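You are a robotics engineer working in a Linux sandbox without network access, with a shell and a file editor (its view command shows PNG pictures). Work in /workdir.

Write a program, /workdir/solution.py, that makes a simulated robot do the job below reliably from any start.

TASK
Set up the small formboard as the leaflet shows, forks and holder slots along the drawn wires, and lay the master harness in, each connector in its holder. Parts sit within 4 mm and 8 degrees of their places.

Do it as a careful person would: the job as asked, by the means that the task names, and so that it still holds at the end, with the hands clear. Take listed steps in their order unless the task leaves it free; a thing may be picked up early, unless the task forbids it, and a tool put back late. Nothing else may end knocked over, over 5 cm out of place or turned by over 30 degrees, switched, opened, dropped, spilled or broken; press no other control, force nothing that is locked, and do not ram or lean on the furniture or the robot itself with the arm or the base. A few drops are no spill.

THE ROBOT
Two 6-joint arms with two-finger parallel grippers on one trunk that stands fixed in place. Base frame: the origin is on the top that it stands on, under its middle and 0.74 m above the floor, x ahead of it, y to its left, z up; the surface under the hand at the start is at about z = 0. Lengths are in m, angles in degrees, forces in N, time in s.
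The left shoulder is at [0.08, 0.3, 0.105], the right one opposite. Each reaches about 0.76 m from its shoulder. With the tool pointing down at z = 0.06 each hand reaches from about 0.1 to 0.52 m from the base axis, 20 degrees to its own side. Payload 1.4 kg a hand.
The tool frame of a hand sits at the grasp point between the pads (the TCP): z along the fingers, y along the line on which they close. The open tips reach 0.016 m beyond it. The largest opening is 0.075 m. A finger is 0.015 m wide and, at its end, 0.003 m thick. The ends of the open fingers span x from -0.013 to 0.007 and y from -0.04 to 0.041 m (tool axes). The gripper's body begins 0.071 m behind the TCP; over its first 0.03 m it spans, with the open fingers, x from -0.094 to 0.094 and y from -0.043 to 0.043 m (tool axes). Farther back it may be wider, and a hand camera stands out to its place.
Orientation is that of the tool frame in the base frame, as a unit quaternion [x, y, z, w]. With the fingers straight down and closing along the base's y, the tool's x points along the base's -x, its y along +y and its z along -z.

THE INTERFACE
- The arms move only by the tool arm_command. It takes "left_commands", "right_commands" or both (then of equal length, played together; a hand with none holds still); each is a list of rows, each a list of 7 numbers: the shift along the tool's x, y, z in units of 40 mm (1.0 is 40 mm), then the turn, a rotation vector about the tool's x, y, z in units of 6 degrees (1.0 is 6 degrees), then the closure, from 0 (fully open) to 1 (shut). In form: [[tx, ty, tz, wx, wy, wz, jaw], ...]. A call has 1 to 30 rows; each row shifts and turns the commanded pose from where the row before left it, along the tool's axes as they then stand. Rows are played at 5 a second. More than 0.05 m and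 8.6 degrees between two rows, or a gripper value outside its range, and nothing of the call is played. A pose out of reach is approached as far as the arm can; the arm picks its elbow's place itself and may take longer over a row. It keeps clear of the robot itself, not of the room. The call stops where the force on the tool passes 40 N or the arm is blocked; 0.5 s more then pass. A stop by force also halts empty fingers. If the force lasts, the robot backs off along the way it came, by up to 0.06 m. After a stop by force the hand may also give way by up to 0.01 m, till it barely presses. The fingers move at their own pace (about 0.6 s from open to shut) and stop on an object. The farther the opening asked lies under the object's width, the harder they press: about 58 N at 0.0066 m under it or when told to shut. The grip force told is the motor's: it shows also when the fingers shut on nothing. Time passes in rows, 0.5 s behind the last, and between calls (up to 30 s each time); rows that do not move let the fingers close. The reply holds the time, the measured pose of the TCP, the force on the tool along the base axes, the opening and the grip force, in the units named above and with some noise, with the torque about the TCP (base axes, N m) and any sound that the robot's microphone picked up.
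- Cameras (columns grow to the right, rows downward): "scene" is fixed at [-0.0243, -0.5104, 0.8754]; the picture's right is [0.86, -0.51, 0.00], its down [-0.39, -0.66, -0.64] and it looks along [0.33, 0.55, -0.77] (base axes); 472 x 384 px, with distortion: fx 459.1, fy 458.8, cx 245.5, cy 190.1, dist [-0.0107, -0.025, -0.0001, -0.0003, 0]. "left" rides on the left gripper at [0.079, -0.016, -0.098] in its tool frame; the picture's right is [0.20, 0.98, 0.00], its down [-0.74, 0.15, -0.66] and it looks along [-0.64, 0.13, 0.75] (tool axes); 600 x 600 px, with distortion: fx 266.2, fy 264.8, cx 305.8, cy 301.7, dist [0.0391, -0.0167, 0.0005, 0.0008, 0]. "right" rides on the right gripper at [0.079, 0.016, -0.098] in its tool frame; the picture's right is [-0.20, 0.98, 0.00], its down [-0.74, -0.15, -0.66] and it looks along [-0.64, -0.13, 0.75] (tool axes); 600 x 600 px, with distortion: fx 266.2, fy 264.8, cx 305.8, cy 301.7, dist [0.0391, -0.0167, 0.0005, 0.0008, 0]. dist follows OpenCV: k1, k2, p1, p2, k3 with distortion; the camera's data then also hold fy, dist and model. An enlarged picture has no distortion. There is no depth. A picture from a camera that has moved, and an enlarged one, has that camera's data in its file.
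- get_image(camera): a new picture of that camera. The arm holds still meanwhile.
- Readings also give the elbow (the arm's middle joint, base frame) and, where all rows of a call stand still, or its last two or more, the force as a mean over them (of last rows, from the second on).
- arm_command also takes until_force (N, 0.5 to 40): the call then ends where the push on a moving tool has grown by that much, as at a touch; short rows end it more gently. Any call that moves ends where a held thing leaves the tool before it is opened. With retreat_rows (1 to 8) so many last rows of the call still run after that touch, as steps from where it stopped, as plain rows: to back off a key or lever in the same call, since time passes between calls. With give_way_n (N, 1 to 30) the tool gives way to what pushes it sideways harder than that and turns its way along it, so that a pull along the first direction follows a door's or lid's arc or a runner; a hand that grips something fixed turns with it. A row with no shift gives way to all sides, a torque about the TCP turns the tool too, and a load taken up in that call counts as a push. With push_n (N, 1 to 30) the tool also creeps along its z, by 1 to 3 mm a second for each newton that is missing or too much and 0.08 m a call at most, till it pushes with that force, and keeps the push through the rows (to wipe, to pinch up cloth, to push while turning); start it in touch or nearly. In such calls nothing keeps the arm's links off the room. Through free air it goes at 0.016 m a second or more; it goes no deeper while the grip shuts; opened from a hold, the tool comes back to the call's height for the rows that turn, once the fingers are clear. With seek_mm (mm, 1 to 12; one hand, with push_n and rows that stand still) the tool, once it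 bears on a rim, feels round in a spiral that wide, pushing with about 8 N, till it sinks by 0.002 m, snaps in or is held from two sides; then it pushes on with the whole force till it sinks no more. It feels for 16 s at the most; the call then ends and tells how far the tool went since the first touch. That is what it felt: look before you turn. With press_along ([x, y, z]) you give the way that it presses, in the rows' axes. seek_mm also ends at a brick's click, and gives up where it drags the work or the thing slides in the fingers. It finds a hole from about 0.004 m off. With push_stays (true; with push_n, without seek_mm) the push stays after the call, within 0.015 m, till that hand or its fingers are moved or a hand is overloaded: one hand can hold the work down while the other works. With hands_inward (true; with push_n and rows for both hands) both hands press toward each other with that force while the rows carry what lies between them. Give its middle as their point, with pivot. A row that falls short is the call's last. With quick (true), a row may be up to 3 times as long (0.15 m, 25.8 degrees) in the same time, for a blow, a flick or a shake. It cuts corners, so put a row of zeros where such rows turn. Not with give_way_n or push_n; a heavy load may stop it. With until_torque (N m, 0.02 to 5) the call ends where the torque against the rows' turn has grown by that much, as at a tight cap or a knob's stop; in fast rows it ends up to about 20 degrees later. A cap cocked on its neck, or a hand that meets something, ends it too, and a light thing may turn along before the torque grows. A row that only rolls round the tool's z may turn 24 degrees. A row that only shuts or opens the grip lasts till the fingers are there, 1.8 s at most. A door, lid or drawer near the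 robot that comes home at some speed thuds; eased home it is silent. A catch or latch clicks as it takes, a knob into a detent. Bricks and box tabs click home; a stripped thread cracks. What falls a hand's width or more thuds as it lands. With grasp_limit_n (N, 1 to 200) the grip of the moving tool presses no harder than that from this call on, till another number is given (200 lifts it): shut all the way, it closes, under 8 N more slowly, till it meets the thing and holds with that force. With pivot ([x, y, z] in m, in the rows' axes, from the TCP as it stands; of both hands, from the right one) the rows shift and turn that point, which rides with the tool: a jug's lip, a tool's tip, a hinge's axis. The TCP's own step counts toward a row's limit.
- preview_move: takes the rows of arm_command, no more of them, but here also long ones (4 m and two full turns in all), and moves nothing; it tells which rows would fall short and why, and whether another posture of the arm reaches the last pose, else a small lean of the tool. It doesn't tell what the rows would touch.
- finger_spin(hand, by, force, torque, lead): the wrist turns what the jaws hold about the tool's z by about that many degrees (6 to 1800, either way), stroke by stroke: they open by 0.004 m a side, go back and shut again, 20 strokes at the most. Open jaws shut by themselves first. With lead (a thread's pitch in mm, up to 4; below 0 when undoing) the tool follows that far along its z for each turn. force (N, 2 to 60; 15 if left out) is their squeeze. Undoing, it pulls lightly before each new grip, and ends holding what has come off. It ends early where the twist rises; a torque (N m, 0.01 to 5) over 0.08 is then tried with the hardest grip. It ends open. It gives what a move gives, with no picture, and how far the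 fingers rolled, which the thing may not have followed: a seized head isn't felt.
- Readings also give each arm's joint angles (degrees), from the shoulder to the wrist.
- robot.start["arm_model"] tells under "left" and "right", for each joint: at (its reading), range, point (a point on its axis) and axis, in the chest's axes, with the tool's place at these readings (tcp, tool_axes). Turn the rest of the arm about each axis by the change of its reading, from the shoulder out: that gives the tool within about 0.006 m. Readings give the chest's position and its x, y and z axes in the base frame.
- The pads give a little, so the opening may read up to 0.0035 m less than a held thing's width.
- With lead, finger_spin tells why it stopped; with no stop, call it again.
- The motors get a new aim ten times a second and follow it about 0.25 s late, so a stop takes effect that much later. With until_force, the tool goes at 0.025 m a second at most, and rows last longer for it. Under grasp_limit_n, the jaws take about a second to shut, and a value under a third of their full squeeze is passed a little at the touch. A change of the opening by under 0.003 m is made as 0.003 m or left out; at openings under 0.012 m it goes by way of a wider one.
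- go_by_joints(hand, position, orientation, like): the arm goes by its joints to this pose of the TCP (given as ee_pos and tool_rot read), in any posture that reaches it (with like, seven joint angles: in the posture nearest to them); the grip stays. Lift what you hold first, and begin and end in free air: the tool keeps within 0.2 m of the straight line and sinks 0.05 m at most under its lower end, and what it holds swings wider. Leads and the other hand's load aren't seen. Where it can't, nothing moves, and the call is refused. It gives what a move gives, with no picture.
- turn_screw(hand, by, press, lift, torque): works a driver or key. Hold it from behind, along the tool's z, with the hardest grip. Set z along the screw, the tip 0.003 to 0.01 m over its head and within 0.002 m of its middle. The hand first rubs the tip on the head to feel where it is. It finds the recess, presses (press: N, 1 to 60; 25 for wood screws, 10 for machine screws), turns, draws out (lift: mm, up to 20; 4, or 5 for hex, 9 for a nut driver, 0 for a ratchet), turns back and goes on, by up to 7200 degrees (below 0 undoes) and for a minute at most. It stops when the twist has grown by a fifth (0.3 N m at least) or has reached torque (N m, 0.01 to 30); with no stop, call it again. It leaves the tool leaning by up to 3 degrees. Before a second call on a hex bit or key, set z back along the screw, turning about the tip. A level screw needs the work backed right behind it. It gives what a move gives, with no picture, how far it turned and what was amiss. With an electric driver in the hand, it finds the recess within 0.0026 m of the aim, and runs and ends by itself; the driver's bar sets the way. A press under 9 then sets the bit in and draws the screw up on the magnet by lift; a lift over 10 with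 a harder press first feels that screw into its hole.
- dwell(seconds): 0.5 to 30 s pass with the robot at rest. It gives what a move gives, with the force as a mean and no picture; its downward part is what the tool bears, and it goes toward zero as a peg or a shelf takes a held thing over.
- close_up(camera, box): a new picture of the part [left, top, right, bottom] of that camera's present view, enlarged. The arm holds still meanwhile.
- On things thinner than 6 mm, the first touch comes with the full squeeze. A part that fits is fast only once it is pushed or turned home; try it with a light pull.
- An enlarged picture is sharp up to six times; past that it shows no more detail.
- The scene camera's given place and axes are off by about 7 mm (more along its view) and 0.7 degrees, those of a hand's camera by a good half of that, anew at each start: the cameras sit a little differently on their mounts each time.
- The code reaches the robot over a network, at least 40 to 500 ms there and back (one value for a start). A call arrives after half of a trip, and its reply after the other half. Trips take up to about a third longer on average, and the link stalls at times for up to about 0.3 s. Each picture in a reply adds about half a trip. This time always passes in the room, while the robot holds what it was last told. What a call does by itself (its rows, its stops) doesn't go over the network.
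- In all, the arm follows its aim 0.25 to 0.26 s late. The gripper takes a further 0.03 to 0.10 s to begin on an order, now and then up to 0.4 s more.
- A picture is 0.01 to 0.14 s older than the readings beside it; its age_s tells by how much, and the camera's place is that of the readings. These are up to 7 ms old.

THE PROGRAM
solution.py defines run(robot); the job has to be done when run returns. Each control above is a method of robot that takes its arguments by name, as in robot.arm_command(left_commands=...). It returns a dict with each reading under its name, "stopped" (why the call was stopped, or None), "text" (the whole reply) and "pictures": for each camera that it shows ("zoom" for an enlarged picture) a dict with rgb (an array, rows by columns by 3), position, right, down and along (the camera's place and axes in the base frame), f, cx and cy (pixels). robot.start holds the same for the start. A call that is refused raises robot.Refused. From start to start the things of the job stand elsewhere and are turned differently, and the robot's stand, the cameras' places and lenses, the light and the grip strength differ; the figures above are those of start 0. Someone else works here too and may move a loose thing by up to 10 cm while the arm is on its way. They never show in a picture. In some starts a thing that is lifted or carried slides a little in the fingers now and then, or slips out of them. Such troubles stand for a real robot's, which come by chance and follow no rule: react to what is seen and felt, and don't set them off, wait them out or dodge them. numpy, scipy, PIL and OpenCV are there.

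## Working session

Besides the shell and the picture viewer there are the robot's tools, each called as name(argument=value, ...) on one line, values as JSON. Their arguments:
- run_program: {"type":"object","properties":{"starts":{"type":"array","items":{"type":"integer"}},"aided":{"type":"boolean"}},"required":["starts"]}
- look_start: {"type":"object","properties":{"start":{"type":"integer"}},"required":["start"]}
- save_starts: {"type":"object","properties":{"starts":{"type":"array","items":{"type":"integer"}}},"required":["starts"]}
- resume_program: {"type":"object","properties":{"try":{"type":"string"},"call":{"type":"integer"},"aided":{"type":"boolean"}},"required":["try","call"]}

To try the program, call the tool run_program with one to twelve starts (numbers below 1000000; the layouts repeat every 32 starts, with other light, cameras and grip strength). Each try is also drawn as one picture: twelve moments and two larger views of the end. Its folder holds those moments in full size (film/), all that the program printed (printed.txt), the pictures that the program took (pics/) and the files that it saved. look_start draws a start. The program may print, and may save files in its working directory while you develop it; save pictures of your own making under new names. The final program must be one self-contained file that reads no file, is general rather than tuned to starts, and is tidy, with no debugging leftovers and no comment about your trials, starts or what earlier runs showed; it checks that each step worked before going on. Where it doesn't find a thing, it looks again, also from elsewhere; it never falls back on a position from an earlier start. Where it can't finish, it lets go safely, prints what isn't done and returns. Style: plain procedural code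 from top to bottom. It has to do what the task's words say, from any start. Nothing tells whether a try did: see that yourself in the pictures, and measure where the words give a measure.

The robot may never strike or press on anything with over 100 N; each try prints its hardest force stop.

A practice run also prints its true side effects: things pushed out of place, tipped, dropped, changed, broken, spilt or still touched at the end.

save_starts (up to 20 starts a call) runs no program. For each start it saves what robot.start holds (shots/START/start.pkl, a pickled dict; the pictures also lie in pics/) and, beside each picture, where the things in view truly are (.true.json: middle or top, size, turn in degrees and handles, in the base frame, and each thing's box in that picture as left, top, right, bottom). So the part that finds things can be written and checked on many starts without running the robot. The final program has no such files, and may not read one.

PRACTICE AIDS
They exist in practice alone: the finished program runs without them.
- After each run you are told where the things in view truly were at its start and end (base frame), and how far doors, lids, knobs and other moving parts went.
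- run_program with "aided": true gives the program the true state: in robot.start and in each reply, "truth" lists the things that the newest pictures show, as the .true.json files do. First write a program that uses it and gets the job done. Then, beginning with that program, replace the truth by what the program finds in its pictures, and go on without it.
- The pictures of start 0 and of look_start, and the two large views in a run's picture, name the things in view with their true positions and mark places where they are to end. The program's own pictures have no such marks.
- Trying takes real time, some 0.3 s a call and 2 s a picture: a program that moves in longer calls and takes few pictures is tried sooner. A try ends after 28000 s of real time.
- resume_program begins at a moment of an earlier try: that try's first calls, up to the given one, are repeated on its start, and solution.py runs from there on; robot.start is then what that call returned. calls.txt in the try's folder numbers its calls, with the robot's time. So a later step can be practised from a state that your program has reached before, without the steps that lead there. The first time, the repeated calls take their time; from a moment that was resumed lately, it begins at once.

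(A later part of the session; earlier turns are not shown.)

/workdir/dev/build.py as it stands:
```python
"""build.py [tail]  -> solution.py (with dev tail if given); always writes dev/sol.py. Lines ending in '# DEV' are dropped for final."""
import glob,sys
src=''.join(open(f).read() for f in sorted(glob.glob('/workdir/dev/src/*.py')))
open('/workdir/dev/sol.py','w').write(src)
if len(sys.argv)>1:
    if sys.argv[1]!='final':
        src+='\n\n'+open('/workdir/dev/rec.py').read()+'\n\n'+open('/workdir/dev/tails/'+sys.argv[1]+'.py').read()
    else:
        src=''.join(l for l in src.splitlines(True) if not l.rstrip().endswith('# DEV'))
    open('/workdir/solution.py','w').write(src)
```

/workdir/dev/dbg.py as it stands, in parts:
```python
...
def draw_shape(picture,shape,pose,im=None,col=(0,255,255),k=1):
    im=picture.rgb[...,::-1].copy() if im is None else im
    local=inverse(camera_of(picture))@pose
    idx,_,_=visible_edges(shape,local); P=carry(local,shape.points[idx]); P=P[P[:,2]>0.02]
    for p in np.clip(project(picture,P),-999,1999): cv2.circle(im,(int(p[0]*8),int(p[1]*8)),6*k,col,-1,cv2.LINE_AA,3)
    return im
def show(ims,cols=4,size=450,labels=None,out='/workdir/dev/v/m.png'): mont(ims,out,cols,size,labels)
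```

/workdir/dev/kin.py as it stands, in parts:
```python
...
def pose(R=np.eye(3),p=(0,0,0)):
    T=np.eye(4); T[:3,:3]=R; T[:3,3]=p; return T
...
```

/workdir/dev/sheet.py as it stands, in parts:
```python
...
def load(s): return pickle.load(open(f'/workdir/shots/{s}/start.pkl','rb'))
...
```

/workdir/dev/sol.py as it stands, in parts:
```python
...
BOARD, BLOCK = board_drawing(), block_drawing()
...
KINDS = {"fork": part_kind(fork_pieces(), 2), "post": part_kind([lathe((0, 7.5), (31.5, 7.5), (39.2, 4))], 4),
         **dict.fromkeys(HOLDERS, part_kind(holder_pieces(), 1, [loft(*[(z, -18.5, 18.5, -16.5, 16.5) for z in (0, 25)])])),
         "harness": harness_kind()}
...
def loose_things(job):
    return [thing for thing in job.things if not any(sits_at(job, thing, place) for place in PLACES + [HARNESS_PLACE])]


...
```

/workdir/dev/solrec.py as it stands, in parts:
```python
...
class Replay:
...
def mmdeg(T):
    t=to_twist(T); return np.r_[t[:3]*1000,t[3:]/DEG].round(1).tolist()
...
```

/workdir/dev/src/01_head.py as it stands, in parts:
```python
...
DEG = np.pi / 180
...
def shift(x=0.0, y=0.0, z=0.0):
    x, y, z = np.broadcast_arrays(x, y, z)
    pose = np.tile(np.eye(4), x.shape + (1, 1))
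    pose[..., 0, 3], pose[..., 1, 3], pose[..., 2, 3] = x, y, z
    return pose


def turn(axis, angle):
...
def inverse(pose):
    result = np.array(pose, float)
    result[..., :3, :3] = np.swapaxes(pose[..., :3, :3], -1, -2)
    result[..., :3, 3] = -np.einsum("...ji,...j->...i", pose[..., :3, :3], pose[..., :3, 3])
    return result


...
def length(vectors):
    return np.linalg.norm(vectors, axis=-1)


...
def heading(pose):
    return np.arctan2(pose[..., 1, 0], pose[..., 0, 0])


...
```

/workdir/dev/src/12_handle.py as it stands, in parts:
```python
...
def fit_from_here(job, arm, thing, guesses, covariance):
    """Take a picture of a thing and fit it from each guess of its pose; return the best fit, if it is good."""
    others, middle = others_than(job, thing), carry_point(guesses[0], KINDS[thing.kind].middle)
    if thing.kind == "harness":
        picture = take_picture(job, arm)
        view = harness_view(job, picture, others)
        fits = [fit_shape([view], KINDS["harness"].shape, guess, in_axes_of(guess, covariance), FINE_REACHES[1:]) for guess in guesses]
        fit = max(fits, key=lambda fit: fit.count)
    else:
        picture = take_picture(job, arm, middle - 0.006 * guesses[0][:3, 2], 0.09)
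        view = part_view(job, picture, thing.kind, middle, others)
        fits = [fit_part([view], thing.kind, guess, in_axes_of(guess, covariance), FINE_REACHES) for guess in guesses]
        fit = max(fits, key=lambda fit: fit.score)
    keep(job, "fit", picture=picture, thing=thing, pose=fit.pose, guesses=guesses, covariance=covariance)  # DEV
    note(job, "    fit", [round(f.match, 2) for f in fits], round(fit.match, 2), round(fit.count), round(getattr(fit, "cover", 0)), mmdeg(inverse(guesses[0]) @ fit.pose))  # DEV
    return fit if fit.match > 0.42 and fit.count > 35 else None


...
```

run_program(starts=[1,3,6,14], aided=true)

```text
start 1: the program ran to its end; ended at 1591 s after 703 calls; force stops 0; side effects: none; picture: runs/011_start1/film.png
truly, at the start (base frame, m): routing fork middle [0.08, -0.161, 0.027], turned -17.0 degrees; routing fork middle [0.156, 0.206, 0.027], turned 10.0 degrees; routing fork middle [0.527, -0.142, 0.027], turned 46.0 degrees; routing fork middle [0.501, 0.164, 0.027], turned -23.0 degrees; routing fork middle [0.113, 0.035, 0.027], turned 20.0 degrees; routing fork middle [0.173, -0.269, 0.027], turned 151.0 degrees; routing fork middle [0.273, -0.312, 0.027], turned 83.0 degrees; corner post middle [0.469, -0.33, 0.027], turned 135.0 degrees; corner post middle [0.311, -0.27, 0.027], turned 38.0 degrees; connector holder middle [0.492, 0.11, 0.02], turned -67.0 degrees; connector holder middle [0.406, -0.135, 0.027], turned -90.0 degrees; connector holder middle [0.55, -0.091, 0.02], turned -24.0 degrees; connector holder middle [0.083, -0.019, 0.02], turned -100.0 degrees; connector holder middle [0.162, 0.004, 0.02], turned 16.0 degrees; master harness middle [0.408, 0.589, 0.009], turned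 89.0 degrees; fixture block middle [0.35, -0.135, 0.011], turned -90.0 degrees
truly, at the end (base frame, m): routing fork middle [0.33, 0.17, 0.039], turned -90.0 degrees; routing fork middle [0.33, 0.235, 0.039], turned -90.0 degrees; routing fork middle [0.4, 0.092, 0.039], turned 90.0 degrees; routing fork middle [0.368, 0.27, 0.039], turned 0.0 degrees; routing fork middle [0.33, 0.315, 0.039], turned 90.0 degrees; routing fork middle [0.26, 0.255, 0.039], turned -90.0 degrees; routing fork middle [0.33, 0.088, 0.039], turned 90.0 degrees; corner post middle [0.386, 0.126, 0.039], turned 90.0 degrees; corner post middle [0.274, 0.214, 0.039], turned 91.0 degrees; connector holder middle [0.33, 0.36, 0.032], turned 90.0 degrees; connector holder middle [0.33, 0.04, 0.032], turned -90.0 degrees; connector holder middle [0.41, 0.27, 0.032], turned 0.0 degrees; connector holder middle [0.26, 0.305, 0.032], turned 90.0 degrees; connector holder middle [0.4, 0.045, 0.032], turned -90.0 degrees; master harness middle [0.335, 0.198, 0.045], turned -90.0 degrees; fixture block middle [0.35, -0.135, 0.011], turned -90.0 degrees
[152 438s] missing [] 76.662551903
The formboard is set up and the harness is laid in.
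[703 1591s] end cpu 157 {'LOST': 2, 'SETBACK': 1, 'SEARCH': 1, 'slid': 0, 'seek_mm': 0}

start 3: the program ran to its end; ended at 1317 s after 702 calls; force stops 0; side effects: none; picture: runs/011_start3/film.png
truly, at the start (base frame, m): routing fork middle [0.105, -0.108, 0.027], turned -54.0 degrees; routing fork middle [0.181, -0.268, 0.027], turned -21.0 degrees; routing fork middle [0.138, -0.048, 0.027], turned 18.0 degrees; routing fork middle [0.616, -0.046, 0.027], turned 72.0 degrees; routing fork middle [0.17, 0.041, 0.027], turned -165.0 degrees; routing fork middle [0.132, -0.151, 0.027], turned 12.0 degrees; routing fork middle [0.57, -0.11, 0.027], turned 77.0 degrees; corner post middle [0.133, 0.101, 0.027], turned 145.0 degrees; connector holder middle [0.32, -0.284, 0.02], turned 117.0 degrees; connector holder middle [0.475, -0.289, 0.02], turned -61.0 degrees; connector holder middle [0.354, -0.022, 0.02], turned 177.0 degrees; connector holder middle [0.476, 0.141, 0.02], turned 18.0 degrees; connector holder middle [0.431, -0.025, 0.02], turned 9.0 degrees; master harness middle [0.39, 0.613, 0.009], turned 76.0 degrees; fixture block middle [0.35, -0.135, 0.011], turned -90.0 degrees; leaflet middle [0.629, 0.2, 0.133], turned -90.0 degrees
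truly, at the end (base frame, m): routing fork middle [0.33, 0.17, 0.039], turned -91.0 degrees; routing fork middle [0.368, 0.27, 0.039], turned -180.0 degrees; routing fork middle [0.33, 0.315, 0.039], turned 90.0 degrees; routing fork middle [0.26, 0.255, 0.039], turned 90.0 degrees; routing fork middle [0.33, 0.235, 0.039], turned 90.0 degrees; routing fork middle [0.33, 0.088, 0.039], turned 90.0 degrees; routing fork middle [0.4, 0.092, 0.039], turned 90.0 degrees; corner post middle [0.274, 0.214, 0.039], turned -90.0 degrees; corner post middle [0.386, 0.126, 0.039], turned 0.0 degrees; connector holder middle [0.33, 0.36, 0.032], turned 90.0 degrees; connector holder middle [0.33, 0.04, 0.032], turned -90.0 degrees; connector holder middle [0.41, 0.27, 0.032], turned 0.0 degrees; connector holder middle [0.26, 0.305, 0.032], turned 90.0 degrees; connector holder middle [0.4, 0.045, 0.032], turned -90.0 degrees; master harness middle [0.335, 0.199, 0.045], turned -90.0 degrees; fixture block middle [0.35, -0.135, 0.011], turned -90.0 degrees
[152 382s] missing [] 78.380715129
The formboard is set up and the harness is laid in.
[702 1317s] end cpu 168 {'LOST': 3, 'SETBACK': 0, 'SEARCH': 2, 'slid': 2, 'seek_mm': 0}

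start 6: the program ran to its end; ended at 901 s after 409 calls; force stops 0; side effects: none; picture: runs/011_start6/film.png
truly, at the start (base frame, m): routing fork middle [0.488, 0.2, 0.015], turned -31.0 degrees; routing fork middle [0.192, 0.027, 0.027], turned 128.0 degrees; routing fork middle [0.534, -0.009, 0.027], turned 113.0 degrees; routing fork middle [0.036, -0.09, 0.027], turned 80.0 degrees; routing fork middle [0.384, -0.307, 0.027], turned 87.0 degrees; routing fork middle [0.534, -0.168, 0.027], turned 172.0 degrees; routing fork middle [0.247, -0.267, 0.007], turned 132.0 degrees; corner post middle [0.156, -0.103, 0.027], turned 59.0 degrees; corner post middle [0.2, -0.284, 0.027], turned -164.0 degrees; connector holder middle [0.362, -0.033, 0.02], turned -54.0 degrees; connector holder middle [0.447, -0.263, 0.02], turned 21.0 degrees; connector holder middle [0.177, -0.063, 0.019], turned 164.0 degrees; connector holder middle [0.586, -0.082, 0.02], turned 57.0 degrees; connector holder middle [0.108, 0.085, 0.02], turned 101.0 degrees; master harness middle [0.319, 0.586, 0.009], turned -66.0 degrees; fixture block middle [0.35, -0.135, 0.011], turned -90.0 degrees
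truly, at the end (base frame, m): routing fork middle [0.488, 0.2, 0.015], turned -31.0 degrees; routing fork middle [0.33, 0.315, 0.039], turned 90.0 degrees; routing fork middle [0.4, 0.092, 0.039], turned 91.0 degrees; routing fork middle [0.33, 0.235, 0.039], turned 90.0 degrees; routing fork middle [0.33, 0.088, 0.039], turned -90.0 degrees; routing fork middle [0.33, 0.17, 0.039], turned -90.0 degrees; routing fork middle [0.26, 0.255, 0.039], turned -89.0 degrees; corner post middle [0.156, -0.103, 0.027], turned 59.0 degrees; corner post middle [0.2, -0.284, 0.027], turned -164.0 degrees; connector holder middle [0.362, -0.033, 0.02], turned -54.0 degrees; connector holder middle [0.373, -0.273, 0.017], turned 56.0 degrees; connector holder middle [0.177, -0.063, 0.019], turned 164.0 degrees; connector holder middle [0.586, -0.082, 0.02], turned 57.0 degrees; connector holder middle [0.108, 0.085, 0.02], turned 101.0 degrees; master harness middle [0.319, 0.586, 0.009], turned -66.0 degrees; fixture block middle [0.35, -0.135, 0.011], turned -90.0 degrees
[166 431s] missing ['orange'] 94.472207188
Not in place: fork, post, post, green, red, white, orange, yellow, harness
[409 901s] end cpu 133 {'LOST': 0, 'SETBACK': 0, 'SEARCH': 1, 'slid': 0, 'seek_mm': 2}

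start 14: the program ran to its end; ended at 1550 s after 845 calls; force stops 0; side effects: none; picture: runs/011_start14/film.png
truly, at the start (base frame, m): routing fork middle [0.355, -0.363, 0.012], turned -2.0 degrees; routing fork middle [0.48, -0.108, 0.027], turned -165.0 degrees; routing fork middle [0.345, -0.122, 0.027], turned -142.0 degrees; routing fork middle [0.406, -0.373, 0.027], turned -146.0 degrees; routing fork middle [0.166, -0.031, 0.007], turned -178.0 degrees; routing fork middle [0.132, -0.164, 0.027], turned 13.0 degrees; corner post middle [0.105, 0.062, 0.027], turned 8.0 degrees; corner post middle [0.486, -0.068, 0.027], turned -81.0 degrees; connector holder middle [0.269, -0.41, 0.02], turned 8.0 degrees; connector holder middle [0.132, -0.081, 0.02], turned -59.0 degrees; connector holder middle [0.056, -0.147, 0.02], turned -51.0 degrees; connector holder middle [0.513, -0.177, 0.02], turned -111.0 degrees; connector holder middle [0.521, -0.311, 0.017], turned 99.0 degrees; master harness middle [0.304, 0.518, 0.009], turned -140.0 degrees; fixture block middle [0.35, -0.235, 0.011], turned -90.0 degrees; leaflet middle [0.633, 0.12, 0.133], turned -89.0 degrees
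truly, at the end (base frame, m): routing fork middle [0.4, -0.008, 0.039], turned 90.0 degrees; routing fork middle [0.33, 0.215, 0.039], turned -90.0 degrees; routing fork middle [0.33, 0.135, 0.039], turned -90.0 degrees; routing fork middle [0.26, 0.155, 0.039], turned -90.0 degrees; routing fork middle [0.33, -0.012, 0.039], turned -90.0 degrees; routing fork middle [0.368, 0.17, 0.039], turned 0.0 degrees; routing fork middle [0.33, 0.07, 0.039], turned 90.0 degrees; corner post middle [0.274, 0.114, 0.039], turned -91.0 degrees; corner post middle [0.386, 0.026, 0.039], turned -90.0 degrees; connector holder middle [0.33, 0.26, 0.032], turned 90.0 degrees; connector holder middle [0.33, -0.06, 0.032], turned -90.0 degrees; connector holder middle [0.41, 0.17, 0.032], turned 1.0 degrees; connector holder middle [0.26, 0.205, 0.032], turned 90.0 degrees; connector holder middle [0.4, -0.055, 0.032], turned -90.0 degrees; master harness middle [0.337, 0.1, 0.045], turned -90.0 degrees; fixture block middle [0.35, -0.235, 0.011], turned -90.0 degrees
[177 415s] missing [] 87.042678915
The formboard is set up and the harness is laid in.
[845 1550s] end cpu 217 {'LOST': 5, 'SETBACK': 1, 'SEARCH': 1, 'slid': 0, 'seek_mm': 1}
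```

```bash
cd /workdir/runs; cp ../solution.py ../dev/backup_011.py; for r in 011_start1 011_start3 011_start14 011_start6; do echo == $r; grep -n -B4 -A2 -E "LOST|SETBACK|SEARCH|slid|seek_mm" $r/log.txt | cut -c1-230 | head -70; done
```

```text
== 011_start1
24-[182 511s]     fit [np.float64(0.77)] 0.77 215 487 [-0.4, 1.4, 0.1, 0.3, -0.0, -0.1]
25-[182 511s]   gap 0.008 12.6
26-[185 518s]   above off [ 0.3 -0.5 -0.6] ang 0.2 F [-0.5, -0.5, 0.4] w 0.0302 
27-[189 522s]   blocked off [ 0.5 -0.2 12.5] ang 0.3 F [-1.1, 0.1, 0.8] w 0.0302 ["left hand out of reach, approached as far as the arm can: row 1 (row 1: the arm would meet the robot's body; short by 0.006 m and 0.0 degrees)"]
28:[191 526s]   LOST fork [ 0.067 -0.163  0.014]
29:[191 526s]   SETBACK blocked
30-[196 540s] fork [0.101 0.033 0.014] t0 l w23 tool 0>0 -> board [-115    0] 0 c0.3
31-[199 554s]     fit [np.float64(0.8)] 0.8 268 364 [-0.7, -0.7, 0.1, 0.3, 0.1, -0.0]
--
383-[687 1553s]   opened 0.008 off [-0.6 -0.1  0.1] ang 0.3 F [0.5, 0.2, 0.8] w 0.0248 
384-[690 1558s]     plate 0.85 291 [0.2, 0.2, 0.5, 0.1, -0.1, 0.1]
385-[691 1558s]     fit [np.float64(0.68), np.float64(0.68), np.float64(0.36)] 0.68 160 0 [0.6, -0.8, 2.6, -1.0, 0.9, 0.0]
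386-[691 1558s]     seated within 5.8
387:[691 1558s]   LOST harness [0.319 0.198 0.045]
388:[691 1558s] SEARCH ['harness'] [0.31944495 0.19831616 0.045     ]
389-[702 1583s] harness 0.72 1948 [318.1, 196.6, 46.2, -0.2, 0.0, -90.1]
== 011_start3
174-[387 782s]   down off [0.4 0.1 0.4] ang 0.4 F [-1.3, -0.8, 0.0] w 0.0308 
175-[388 784s]   shut off [0.1 0.1 0.5] ang 0.2 F [-0.1, -1.4, -0.2] w 0.0137 
176-[390 787s]   lifted off [-1.2 -0.2 -0. ] ang 0.2 F [-0.2, 0.3, -1.7] w 0.0137 
177-[391 787s]     fit [np.float64(0.35), np.float64(0.35), np.float64(0.34), np.float64(0.43), np.float64(0.46), np.float64(0.4), np.float64(0.09), np.float64(0.07), np.float64(0.08), np.float64(0.27), np.float64(0.27), np.float6
178:[391 787s]     in hand: across 2.6 along 10.2 slid
179-[391 787s]   post [0.13  0.102 0.014] t0 l w15 tool -2>-2 -> board [-14 -56] 180 c0.0
180-[394 793s]     plate 0.95 581 [0.2, -1.2, 1.3, -0.1, 0.1, 0.1]
--
187-[403 810s]   opened 0.008 off [-0.6 -0.5  1.2] ang 0.0 F [-0.5, 0.3, -0.3] w 0.0307 
188-[406 813s]     plate 0.96 581 [0.6, -0.3, 1.0, 0.0, -0.0, 0.0]
189-[407 813s]     fit [np.float64(0.3), np.float64(0.28), np.float64(0.35)] 0.35 51 37 [0.2, 0.2, 13.2, -0.6, -2.7, 0.0]
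190-[407 813s]     seated within None
191:[407 813s]   LOST post [0.268 0.216 0.026]
192:[413 826s] SEARCH ['post'] [0.26777863 0.21608142 0.0456    ]
193-[431 861s] post [0.271 0.203 0.033] t90 l w15 tool -31>60 -> board [-14 -56] 90 c6.9
194-[433 867s]     fit [np.float64(0.82)] 0.82 123 367 [-0.0, 0.3, -0.5, 0.1, 0.2, 0.2]
--
294-[563 1078s]   opened 0.008 off [-0.2  1.7  0.4] ang 0.3 F [-0.5, 0.3, -0.2] w 0.0491 
295-[566 1081s]     plate 0.93 417 [1.0, 0.5, 1.2, 0.2, 0.2, -0.0]
296-[567 1081s]     fit [np.float64(0.36), np.float64(0.23), np.float64(0.13), np.float64(0.28), np.float64(0.28), np.float64(0.24)] 0.36 151 207 [1.3, 0.2, 3.8, -1.1, -2.3, 0.7]
297-[567 1081s]     seated within None
298:[567 1081s]   LOST yellow [0.253 0.307 0.026]
299-[571 1088s] orange [ 0.474 -0.284  0.014] t0 r w37 tool 50>50 -> board [160   0] 180 c1.8
300-[574 1096s]     fit [np.float64(0.71)] 0.71 362 1073 [1.5, -0.7, 0.2, -0.1, 0.2, 0.2]
--
366-[669 1252s]   down off [0.5 0.6 1.2] ang 0.1 F [-0.8, -1.3, 0.5] w 0.0204 
367-[670 1253s]   shut off [1.  0.7 1.3] ang 0.1 F [-0.6, -0.1, -0.6] w 0.0088 
368-[672 1257s]   lifted off [ 0.8 -0.3 -0.1] ang 0.4 F [-1.3, -1.0, -2.4] w 0.0088 
369-[673 1257s]     fit [np.float64(0.61), np.float64(0.61), np.float64(0.56), np.float64(0.39), np.float64(0.35), np.float64(0.58)] 0.61 197 0 [-1.5, -0.3, -2.2, 0.7, 0.2, 0.3]
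370:[673 1257s]     in hand: across 2.5 along 0.5 slid
371-[673 1257s]   harness [0.385 0.613 0.009] t1 l w9 tool 30>30 -> board [0 0] 0 c0.3
372-[677 1269s]     plate 0.92 219 [0.2, 0.3, 0.1, -0.1, -0.0, -0.1]
--
379-[686 1283s]   opened 0.008 off [ 0.2 -0.1 -0.1] ang 0.2 F [0.3, -0.1, -0.4] w 0.0248 
380-[689 1286s]     plate 0.83 292 [-0.9, 0.7, 0.6, -0.1, -0.1, 0.2]
381-[690 1286s]     fit [np.float64(0.68), np.float64(0.69), np.float64(0.35)] 0.69 156 0 [-0.1, -1.0, 2.9, -1.0, 0.7, -0.4]
382-[690 1286s]     seated within 5.6
383:[690 1286s]   LOST harness [0.324 0.203 0.045]
384:[690 1286s] SEARCH ['harness'] [0.3239286  0.20269558 0.045     ]
385-[701 1309s] harness 0.74 2019 [322.6, 201.4, 46.6, -0.0, -0.0, -89.3]
== 011_start14
111-[326 656s]   down off [0.4 1.8 2.6] ang 1.2 F [0.0, -2.5, 26.8] w 0.0302 
112-[327 657s]   shut off [-0.1  3.   3.2] ang 0.7 F [-1.7, -3.0, 26.6] w 0.0054 
113-[329 661s]   lifted off [ 2.4 -3.  -4.1] ang 2.2 F [-1.3, 0.2, -1.3] w 0.0061 
114-[330 661s]     fit [np.float64(0.07), np.float64(0.05), np.float64(0.05), np.float64(0.06), np.float64(0.07), np.float64(0.08)] 0.06 13 -221 [0.4, -6.4, 2.9, -0.4, 0.0, -0.1]
115:[330 661s]   SETBACK put back
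116-[333 668s]   eased off [ 0.  -0.  -0.1] ang 0.0 F [-0.2, -0.1, 0.7] w 0.0061 
117-[334 669s]   opened 0.008 off [-0.   0.2 -0.5] ang 0.3 F [0.3, -1.1, 0.7] w 0.0302 
118:[336 673s]   LOST fork [ 0.349 -0.353  0.02 ]
119:[342 685s] SEARCH ['fork'] [ 0.34866396 -0.3729469   0.0198378 ]
120-[355 711s] fork [ 0.346 -0.452  0.012] t90 r w14 tool 0>0 -> None [ 397 -463] -73 c20.7
121-[358 724s]     fit [np.float64(0.69)] 0.69 196 491 [0.8, 0.6, -2.2, -0.1, 0.4, -0.5]
--
132-[372 749s]   entry off [-0.   0.5 -0.1] ang 0.3 F [0.5, -0.2, 0.1] w 0.0133 
133-[373 751s]   lowered off [-0.6  0.2  0.8] ang 0.3 F [2.3, -0.8, 5.5] w 0.0133 
134-[374 752s]   eased off [-0.  -0.3  0.2] ang 0.0 F [-0.8, 0.8, 2.7] w 0.0133 
135-[375 753s]   opened 0.008 off [ 0.3 -0.1 -0.6] ang 0.1 F [-1.7, 0.4, 0.1] w 0.0302 
136:[377 757s]   LOST fork [ 0.397 -0.463  0.012]
137-[381 762s] fork [ 0.396 -0.463  0.012] t90 r w14 tool 50>-40 -> block [-112   58] 90 c8.7
138-[383 769s]     fit [np.float64(0.79)] 0.79 206 445 [1.2, 1.2, 0.7, -0.1, -0.2, 0.1]
--
191-[460 899s]   entry off [ 0.3 -0.4  0.1] ang 0.2 F [1.7, 0.4, -0.5] w 0.022 
192-[461 900s]   lowered off [ 0.2 -0.3 -0.5] ang 0.2 F [0.8, 0.0, 2.2] w 0.022 
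193-[462 901s]   eased off [0. 0. 0.] ang 0.0 F [0.1, 0.0, 2.1] w 0.022 
194-[463 903s]   opened 0.008 off [-0.4  0.  -0.3] ang 0.0 F [-0.1, -0.1, 0.3] w 0.0389 
195:[465 906s]   LOST fork [0.471 0.387 0.007]
196-[469 915s] fork [0.47  0.388 0.007] t90 l w23 tool 50>-40 -> board [ 70 -60] 90 c9.8
197-[471 923s]     fit [np.float64(0.85)] 0.85 292 460 [-0.5, -1.1, -0.6, -0.1, -0.1, 0.1]
--
318-[627 1181s]   opened 0.008 off [-1.2  0.1  0.1] ang 0.3 F [0.8, 0.5, -0.8] w 0.049 
319-[630 1184s]     plate 0.9 551 [0.1, -0.7, 0.4, 0.1, -0.1, -0.1]
320-[631 1184s]     fit [np.float64(0.25), np.float64(0.35), np.float64(0.16), np.float64(0.25), np.float64(0.38), np.float64(0.19)] 0.38 190 73 [-1.9, 0.7, 5.0, 3.9, -0.5, 179.9]
321-[631 1184s]     seated within None
322:[631 1184s]   LOST orange [ 0.327 -0.064  0.026]
323-[637 1197s] green [ 0.053 -0.151  0.014] t0 l w37 tool 50>50 -> board [-70  80] -90 c3.0
324-[640 1212s]     fit [np.float64(0.73)] 0.73 374 1158 [0.8, -0.4, -0.3, 0.1, -0.2, -0.1]
--
398-[747 1386s]   entry off [-0.6  0.1  0.2] ang 0.2 F [-0.2, -1.1, -0.7] w 0.0364 
399-[748 1388s]   lowered off [ 0.5 -0.3 -0.1] ang 0.3 F [0.9, 1.4, 5.1] w 0.0364 
400-[749 1389s]   eased off [-0.3  0.2  0.2] ang 0.1 F [1.3, 1.2, 1.5] w 0.0364 
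401-[750 1390s]   opened 0.008 off [-0.4  0.2  0.2] ang 0.1 F [0.1, 0.4, 0.0] w 0.0533 
402:[752 1394s]   LOST red [ 0.14  -0.023  0.016]
403-[756 1398s] red [ 0.139 -0.024  0.017] t90 l w37 tool 50>-40 -> board [-150   70] -90 c10.1
404-[759 1411s]     fit [np.float64(0.85)] 0.85 434 1053 [-0.7, -0.3, -1.3, -0.2, 0.1, 0.1]
--
415-[777 1441s]     in hand: across 0.2 along 0.5 
416-[781 1447s]   entry off [ 0.8 -0.2  0.4] ang 0.3 F [-0.2, 0.0, -1.3] w 0.0364 
417-[782 1450s]   lowered off [ 0.3 -0.1 11.5] ang 0.7 F [-1.5, -0.2, 0.4] w 0.0364 ["stopped in row 10 (left hand): the force on the tool changed by as much as was asked; the commanded pose now lies on the row's line, as far alon
418-[783 1451s]   pressed {} off [ 0.3 -0.5 10.4] ang 1.1 F [-1.5, 8.7, 9.6] w 0.0364 
419:[784 1454s]   pressed {'seek_mm': 5.0} off [0.5 1.9 1.6] ang 2.4 F [-0.3, 0.4, 2.3] w 0.0364 ['the left tool went since the first touch: [0.0001, 0.0013, -0.0097]', 'stopped in row 6 (left hand): it sank and bears again, or is
420-[785 1455s]   eased off [-0.1 -0.2  0.2] ang 0.1 F [1.0, 1.9, 1.3] w 0.0364 
421-[786 1456s]   opened 0.008 off [-0.6 -0.3  0. ] ang 0.0 F [1.1, 1.4, -0.2] w 0.0533 
== 011_start6
1-[91 211s] harness 0.78 7531 [311.1, 579.3, 7.9, -0.1, -0.0, -66.2]
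2:[166 431s] SEARCH ['orange'] None
3-[231 566s] fork [ 0.376 -0.311  0.014] t0 r w23 tool 20>20 -> board [112   0] 0 c0.5
4-[233 576s]     fit [np.float64(0.82)] 0.82 257 376 [-1.1, -0.3, 0.3, -0.2, 0.7, 0.1]
--
99-[365 806s]     in hand: across 0.2 along 1.0 
100-[369 812s]   entry off [-0.9 -0.6 -2. ] ang 0.4 F [1.2, 1.5, 0.1] w 0.0133 
101-[370 814s]   lowered off [ 0.2 -0.7 10.5] ang 0.6 F [-1.8, -4.1, -1.3] w 0.0133 ["stopped in row 8 (right hand): the force on the tool changed by as much as was asked; the commanded pose now lies on the row's line, as far alon
102-[371 816s]   pressed {} off [ 0.3 -1.1  9.3] ang 0.8 F [-2.1, 1.3, 9.7] w 0.0133 
103:[372 828s]   pressed {'seek_mm': 5.0} off [-0.5 -1.   0.5] ang 3.6 F [0.1, 1.4, 3.5] w 0.0131 ['the right tool went since the first touch: [-0.0007, -0.0003, -0.01]', 'stopped in row 6 (right hand): it sank and bears again, or
104-[373 829s]   eased off [-0.2  0.2  0.1] ang 0.2 F [-0.1, 0.5, 1.4] w 0.0131 
105-[374 830s]   opened 0.008 off [-0.7  0.1 -0. ] ang 0.3 F [-1.8, -1.0, -0.8] w 0.0302 
--
121-[395 868s]     in hand: across 0.2 along 0.5 
122-[399 874s]   entry off [-0.4 -0.6  0.3] ang 0.5 F [-0.4, -1.2, -0.8] w 0.022 
123-[400 877s]   lowered off [-0.1  1.5 11.1] ang 1.0 F [0.2, -0.7, 0.1] w 0.022 ["stopped in row 11 (right hand): the force on the tool changed by as much as was asked; the commanded pose now lies on the row's line, as far along 
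124-[401 879s]   pressed {} off [0.  1.2 9.1] ang 1.4 F [1.2, -5.2, 8.2] w 0.022 
125:[402 885s]   pressed {'seek_mm': 5.0} off [ 1.1  1.4 -0.5] ang 2.8 F [0.0, -0.1, 1.1] w 0.022 ['the right tool went since the first touch: [0.0006, 0.0001, -0.0111]', 'stopped in row 6 (right hand): it sank and bears again, or
126-[403 886s]   eased off [ 0.1  0.  -0.1] ang 0.2 F [-0.3, -1.2, 2.3] w 0.022 
127-[404 888s]   opened 0.008 off [-0.2 -0.5 -1. ] ang 0.4 F [-0.3, 0.1, -0.1] w 0.039 
```

View /workdir/runs/011_start1/film.png

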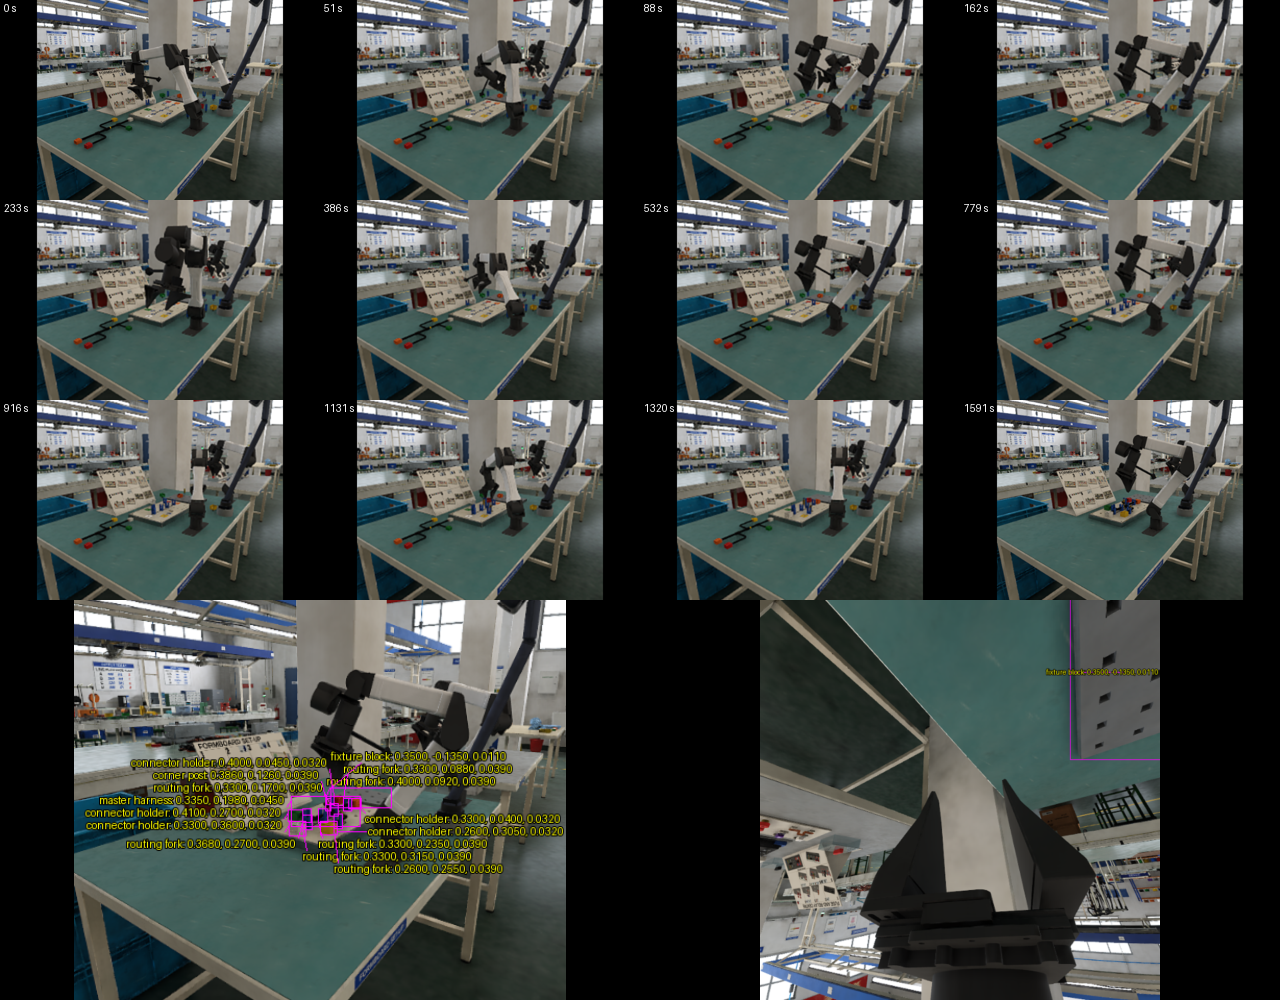

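```bash
cd /workdir/dev; sed -i 's/\[round(f.match, 2) for f in fits\], round(fit.match, 2)/" ".join(f"{f.match:.2f}" for f in fits[:6]), "|", round(fit.match, 2)/' src/12_handle.py
cat > kview.py <<'EOF'
exec(open('/workdir/dev/dbg.py').read())
def truth_at(R,n):
    return R.log[n-1][2].get('truth') or []
def kload(run,n): return pickle.load(open(glob.glob(f'/workdir/runs/{run}/k/{n:04d}_*.pkl')[0],'rb'))
def true_frame(job,y=None):
    """matrix from my frame to the true frame, by the board (true x 0.33, yaw -90)"""
    y=min((0.2,0.1,0.15,0.25,0.05,0.0,0.3),key=lambda v:abs(v-job.board[1,3])) if y is None else y
    return shift(0.33,y,0.026)@turn(Z,-90*DEG)@inverse(job.board)
if __name__=='__main__':
    ims=[];labels=[];Rs={}
    for a in sys.argv[1:]:
        if 'start' in a: run=a; R=Rs.setdefault(run,Replay('/workdir/runs/'+run)); continue
        n=int(a); k=kload(run,n); shape=KINDS[k.thing.kind].shape if hasattr(k,'thing') else (BOARD if k.plate=='board' else BLOCK)
        im=draw_shape(k.picture,shape,k.guesses[0],col=(255,0,255)) if hasattr(k,'guesses') else None
        ims.append(draw_shape(k.picture,shape,k.pose,im))
        P=true_frame(k.job)@k.pose
        near=sorted(truth_at(R,n),key=lambda t:length(np.array(t['centre'])-P[:3,3]))[:1]
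        labels.append(f"{n} tilt {np.degrees(np.arccos(k.pose[2,2])):.1f} "+''.join(f"true {t.get('tilt')} yaw {t['yaw']}/{heading(P)/DEG:.1f}" for t in near))
        print(labels[-1],near and near[0]['centre'],P[:3,3].round(4))
    show(ims,3,500,labels)
EOF
python3 build.py t2; sed -n 170,192p ../runs/011_start3/log.txt | sed 's/np.float64//g' | cut -c1-250; python3 kview.py 011_start3 391 395 407 567 690 011_start14 631
```

```text
[379 754s] post [0.13  0.103 0.014] t0 l w15 tool 0>0 -> board [74 56] 0 c0.3
[382 774s]     fit [(0.73)] 0.73 109 175 [-0.7, -0.5, 0.1, -0.1, 0.1, 0.2]
[382 774s]   gap 0.008 17.7
[385 779s]   above off [ 0.2 -0.1 -0.5] ang 0.2 F [-0.2, 0.7, 0.4] w 0.0308 
[387 782s]   down off [0.4 0.1 0.4] ang 0.4 F [-1.3, -0.8, 0.0] w 0.0308 
[388 784s]   shut off [0.1 0.1 0.5] ang 0.2 F [-0.1, -1.4, -0.2] w 0.0137 
[390 787s]   lifted off [-1.2 -0.2 -0. ] ang 0.2 F [-0.2, 0.3, -1.7] w 0.0137 
[391 787s]     fit [(0.35), (0.35), (0.34), (0.43), (0.46), (0.4), (0.09), (0.07), (0.08), (0.27), (0.27), (0.27), (0.15), (0.15), (0.12), (0.36), (0.31), (0.37)] 0.46 57 133 [-4.6, 0.8, -10.1, 1.9, 0.7, -3.0]
[391 787s]     in hand: across 2.6 along 10.2 slid
[391 787s]   post [0.13  0.102 0.014] t0 l w15 tool -2>-2 -> board [-14 -56] 180 c0.0
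[394 793s]     plate 0.95 581 [0.2, -1.2, 1.3, -0.1, 0.1, 0.1]
[395 793s]     fit [(0.46), (0.47), (0.44), (0.34), (0.38), (0.39), (0.3), (0.22), (0.25), (0.46), (0.43), (0.39), (0.32), (0.3), (0.28), (0.46), (0.46), (0.44)] 0.46 57 163 [-2.0, 0.7, -1.6, 0.7, 4.4, -29.5]
[395 793s]     in hand: across 0.3 along 1.9 
[399 803s]   entry off [-0.7  0.4  0.4] ang 0.1 F [1.7, -1.8, 0.7] w 0.0137 
[400 806s]   lowered off [-0.6  0.3  2.5] ang 0.2 F [0.1, 0.4, -0.4] w 0.0137 ["stopped in row 12 (left hand): the force on the tool changed by as much as was asked; the commanded pose now lies on the row's line, as far along as the tool got"]
[401 808s]   pressed {} off [-0.3  0.8  1.7] ang 0.3 F [1.2, -3.7, 13.8] w 0.0137 
[402 809s]   eased off [-0.4  0.2  0.8] ang 0.0 F [-1.9, -0.9, 0.4] w 0.0137 
[403 810s]   opened 0.008 off [-0.6 -0.5  1.2] ang 0.0 F [-0.5, 0.3, -0.3] w 0.0307 
[406 813s]     plate 0.96 581 [0.6, -0.3, 1.0, 0.0, -0.0, 0.0]
[407 813s]     fit [(0.3), (0.28), (0.35)] 0.35 51 37 [0.2, 0.2, 13.2, -0.6, -2.7, 0.0]
[407 813s]     seated within None
[407 813s]   LOST post [0.268 0.216 0.026]
[413 826s] SEARCH ['post'] [0.26777863 0.21608142 0.0456    ]
391 tilt 1.9 true 0 yaw 145.0/52.1 [0.133, 0.101, 0.098] [0.1305 0.0979 0.0762]
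395 tilt 4.7 true 2 yaw -177.0/60.6 [0.274, 0.218, 0.076] [0.2739 0.211  0.0529]
407 tilt 2.8 true 90 yaw 177.0/90.0 [0.276, 0.189, 0.033] [0.2741 0.2148 0.0401]
567 tilt 2.3 true 0 yaw 90.0/-89.3 [0.26, 0.305, 0.032] [0.2607 0.3026 0.0311]
690 tilt 1.2 true 0 yaw -90.0/-90.2 [0.335, 0.199, 0.045] [0.3297 0.201  0.0485]
631 tilt 2.4 true 0 yaw -90.0/-90.2 [0.33, -0.06, 0.032] [ 0.33   -0.0618  0.0314]
```

View /workdir/dev/v/m.png

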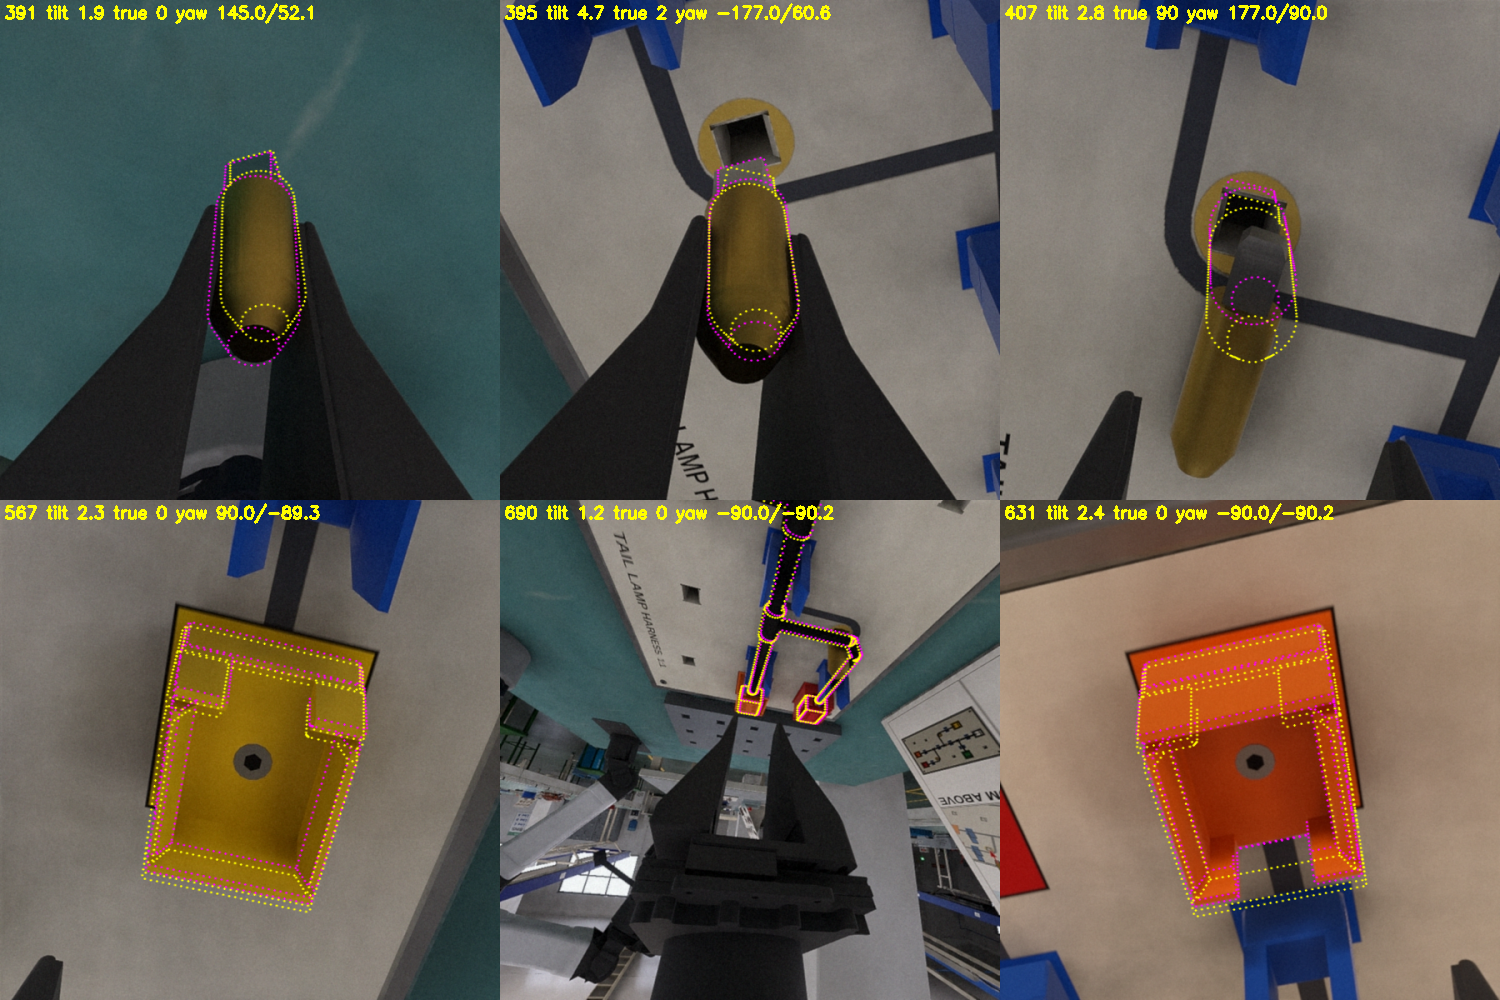

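```bash
cd /workdir/dev; sed -n 106,135p ../runs/011_start14/log.txt | sed 's/np.float64//g' | cut -c1-200; ls ../runs/011_start14/k | sed -n 40,50p | tr '\n' ' '; tail -3 ../runs/011_start6/log.txt | cut -c1-200; ls ../runs/011_start6/k | tail -2
```

```text
[315 634s]     seated within 1.3
[315 634s] fork [ 0.351 -0.353  0.012] t90 r w14 tool -40>50 -> board [108  70] 180 c7.4
[318 645s]     fit [(0.73)] 0.73 193 446 [-1.4, 0.8, 0.1, -0.5, -0.0, -0.0]
[318 645s]   gap 0.008 6.0
[322 651s]   above off [-0.4  0.2 -0.1] ang 0.1 F [1.7, -1.4, 0.3] w 0.0302 
[326 656s]   down off [0.4 1.8 2.6] ang 1.2 F [0.0, -2.5, 26.8] w 0.0302 
[327 657s]   shut off [-0.1  3.   3.2] ang 0.7 F [-1.7, -3.0, 26.6] w 0.0054 
[329 661s]   lifted off [ 2.4 -3.  -4.1] ang 2.2 F [-1.3, 0.2, -1.3] w 0.0061 
[330 661s]     fit [(0.07), (0.05), (0.05), (0.06), (0.07), (0.08)] 0.06 13 -221 [0.4, -6.4, 2.9, -0.4, 0.0, -0.1]
[330 661s]   SETBACK put back
[333 668s]   eased off [ 0.  -0.  -0.1] ang 0.0 F [-0.2, -0.1, 0.7] w 0.0061 
[334 669s]   opened 0.008 off [-0.   0.2 -0.5] ang 0.3 F [0.3, -1.1, 0.7] w 0.0302 
[336 673s]   LOST fork [ 0.349 -0.353  0.02 ]
[342 685s] SEARCH ['fork'] [ 0.34866396 -0.3729469   0.0198378 ]
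[355 711s] fork [ 0.346 -0.452  0.012] t90 r w14 tool 0>0 -> None [ 397 -463] -73 c20.7
[358 724s]     fit [(0.69)] 0.69 196 491 [0.8, 0.6, -2.2, -0.1, 0.4, -0.5]
[358 724s]   gap 0.008 6.9
[362 730s]   above off [-0.3  0.3 -0.3] ang 0.3 F [-0.4, 0.1, -0.5] w 0.0302 
[364 733s]   down off [-0.3  0.1 -0.2] ang 0.3 F [2.0, -0.7, -0.3] w 0.0302 
[365 734s]   shut off [-0.4 -0.  -0.4] ang 0.3 F [0.5, 0.2, -0.3] w 0.0133 
[367 738s]   lifted off [ 0.1  0.8 -0.8] ang 0.3 F [0.2, -0.2, -1.2] w 0.0133 
[368 738s]     fit [(0.66), (0.42), (0.35), (0.65), (0.65), (0.6)] 0.66 160 365 [0.8, 1.3, 0.7, -0.2, 0.1, 0.4]
[368 738s]     in hand: across 2.0 along -0.7 
[368 738s]   fork [ 0.347 -0.449  0.012] t90 r w14 tool 1>0 -> None [ 397 -463] -73 c17.6
[371 747s]     fit [(0.6), (0.45), (0.34), (0.6), (0.52), (0.6)] 0.6 148 365 [-0.2, 0.5, 0.7, 0.1, 0.2, -0.3]
[371 747s]     in hand: across 0.3 along -0.4 
[372 749s]   entry off [-0.   0.5 -0.1] ang 0.3 F [0.5, -0.2, 0.1] w 0.0133 
[373 751s]   lowered off [-0.6  0.2  0.8] ang 0.3 F [2.3, -0.8, 5.5] w 0.0133 
[374 752s]   eased off [-0.  -0.3  0.2] ang 0.0 F [-0.8, 0.8, 2.7] w 0.0133 
[375 753s]   opened 0.008 off [ 0.3 -0.1 -0.6] ang 0.1 F [-1.7, 0.4, 0.1] w 0.0302 
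0410_plate.pkl 0411_fit.pkl 0413_fit.pkl 0423_fit.pkl 0426_plate.pkl 0427_fit.pkl 0438_plate.pkl 0439_fit.pkl 0442_fit.pkl 0455_fit.pkl 0458_fit.pkl [407 892s]     plate 0.86 420 [0.1, 0.7, 0.2, -0.1, 0.1, 0.0]
[408 892s]     fit [np.float64(0.7), np.float64(0.36), np.float64(0.31), np.float64(0.13)] 0.7 224 313 [-0.2, 0.1, -0.4, 0.2, -0.3, 1.1]
[408 892s]     seated within 0.7
0407_plate.pkl
0408_fit.pkl
```

```bash
cd /workdir/dev; python3 kview.py 011_start14 318 330 358; cat > /tmp/a.py <<'EOF'
__name__='x'
exec(open('/workdir/dev/kview.py').read())
R=Replay('/workdir/runs/011_start14')
for n in range(318,338):
    nm,k,r=R.log[n-1]
    t=[(t['name'],t['centre'],t['yaw'],t.get('tilt')) for t in (r.get('truth') or []) if length(np.array(t['centre'])-[0.355,-0.38,0.01])<0.09]
    print(n,nm,r.get('right_ee_pos'),r.get('right_force'),r.get('right_width'),t)
k=kload('011_start6',408); job=k.job; job.robot=Record(n=0,t=0)
for t in loose_things(job): print(t.kind,t.pose[:3,3].round(3),t.pose[:3,2].round(2),t.pose[:3,0].round(2))
print(mmdeg(job.leaflet),mmdeg(job.board))
EOF
python3 /tmp/a.py
```

```text
318 tilt 89.5 true 90 yaw -2.0/-1.7 [0.355, -0.363, 0.012] [ 0.3541 -0.3491  0.0124]
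330 tilt 87.5 true 88 yaw -1.0/-1.4 [0.355, -0.479, 0.074] [ 0.3568 -0.3708  0.0734]
358 tilt 89.8 true 90 yaw -2.0/-1.9 [0.351, -0.461, 0.012] [ 0.3526 -0.4451  0.0121]
318 close_up None None None [('routing fork', [0.355, -0.363, 0.012], -2.0, 90)]
319 arm_command [0.3531, -0.3895, 0.0947] [-0.8, -0.5, 0.7] 0.0302 [('routing fork', [0.355, -0.363, 0.012], -2.0, 90)]
320 arm_command [0.3505, -0.3751, 0.0455] [1.3, -1.2, -0.4] 0.0302 [('routing fork', [0.353, -0.461, 0.012], -13.0, 90)]
321 arm_command [0.3519, -0.3764, 0.0468] [-1.0, 0.4, 0.1] 0.0302 [('routing fork', [0.353, -0.461, 0.012], -13.0, 90)]
322 arm_command [0.3511, -0.3753, 0.0464] [1.7, -1.4, 0.3] 0.0302 [('routing fork', [0.353, -0.461, 0.012], -13.0, 90)]
323 arm_command [0.3508, -0.3746, 0.0307] [-1.0, -2.0, 12.0] 0.0302 [('routing fork', [0.353, -0.461, 0.012], -13.0, 90)]
324 arm_command [0.352, -0.3746, 0.0299] [-0.6, -2.7, 19.0] 0.0302 [('routing fork', [0.353, -0.461, 0.012], -13.0, 90)]
325 arm_command [0.3494, -0.3737, 0.0287] [-1.1, -4.3, 25.7] 0.0302 [('routing fork', [0.353, -0.461, 0.012], -13.0, 91)]
326 arm_command [0.3516, -0.3737, 0.027] [0.0, -2.5, 26.8] 0.0302 [('routing fork', [0.354, -0.46, 0.012], -14.0, 91)]
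327 arm_command [0.3511, -0.3724, 0.0277] [-1.7, -3.0, 26.6] 0.0054 [('routing fork', [0.351, -0.459, 0.011], -2.0, 90)]
328 arm_command [0.3512, -0.3766, 0.0314] [-1.4, 1.0, 1.6] 0.0061 [('routing fork', [0.352, -0.461, 0.012], -1.0, 90)]
329 arm_command [0.3542, -0.394, 0.0924] [-1.3, 0.2, -1.3] 0.0061 []
330 close_up None None None []
331 arm_command [0.3489, -0.3907, 0.0961] [1.6, -0.5, -0.5] 0.0061 []
332 arm_command [0.3513, -0.375, 0.0318] [0.9, 0.0, -0.8] 0.0061 [('routing fork', [0.351, -0.461, 0.012], -2.0, 90)]
333 arm_command [0.3513, -0.375, 0.0317] [-0.2, -0.1, 0.7] 0.0061 [('routing fork', [0.351, -0.461, 0.012], -2.0, 90)]
334 arm_command [0.3513, -0.3748, 0.0313] [0.3, -1.1, 0.7] 0.0302 [('routing fork', [0.351, -0.461, 0.012], -2.0, 90)]
335 arm_command [0.3517, -0.3753, 0.0527] [-0.1, -0.9, -1.2] 0.0302 [('routing fork', [0.351, -0.461, 0.012], -2.0, 90)]
336 arm_command [0.3534, -0.3907, 0.1037] [-2.5, 2.3, -0.6] 0.0302 [('routing fork', [0.351, -0.461, 0.012], -2.0, 90)]
337 arm_command [0.4036, -0.3996, 0.0972] [-0.1, 0.0, -0.1] 0.0302 [('routing fork', [0.351, -0.461, 0.012], -2.0, 90)]
harness [0.311 0.579 0.009] [0. 0. 1.] [ 0.4  -0.92  0.  ]
green [ 0.175 -0.065  0.019] [-1.    0.07  0.  ] [0. 0. 1.]
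yellow [ 0.58  -0.087  0.014] [0. 0. 1.] [-0.55 -0.84  0.  ]
white [ 0.355 -0.039  0.015] [0.   0.44 0.9 ] [-0.55  0.75 -0.37]
red [0.104 0.083 0.014] [0. 0. 1.] [ 0.19 -0.98  0.  ]
fork [0.472 0.192 0.01 ] [0.87 0.31 0.38] [ 0.47 -0.28 -0.84]
post [ 0.192 -0.287  0.014] [0. 0. 1.] [0.96 0.27 0.  ]
post [ 0.149 -0.105  0.014] [0. 0. 1.] [0.5  0.86 0.  ]
orange [ 0.363 -0.28   0.013] [0.38 0.57 0.73] [-0.41 -0.61  0.68]
[510.1, 253.6, 0.0, -0.0, -0.0, -96.0] [325.8, 196.4, 26.0, -0.0, -0.0, -90.3]
```

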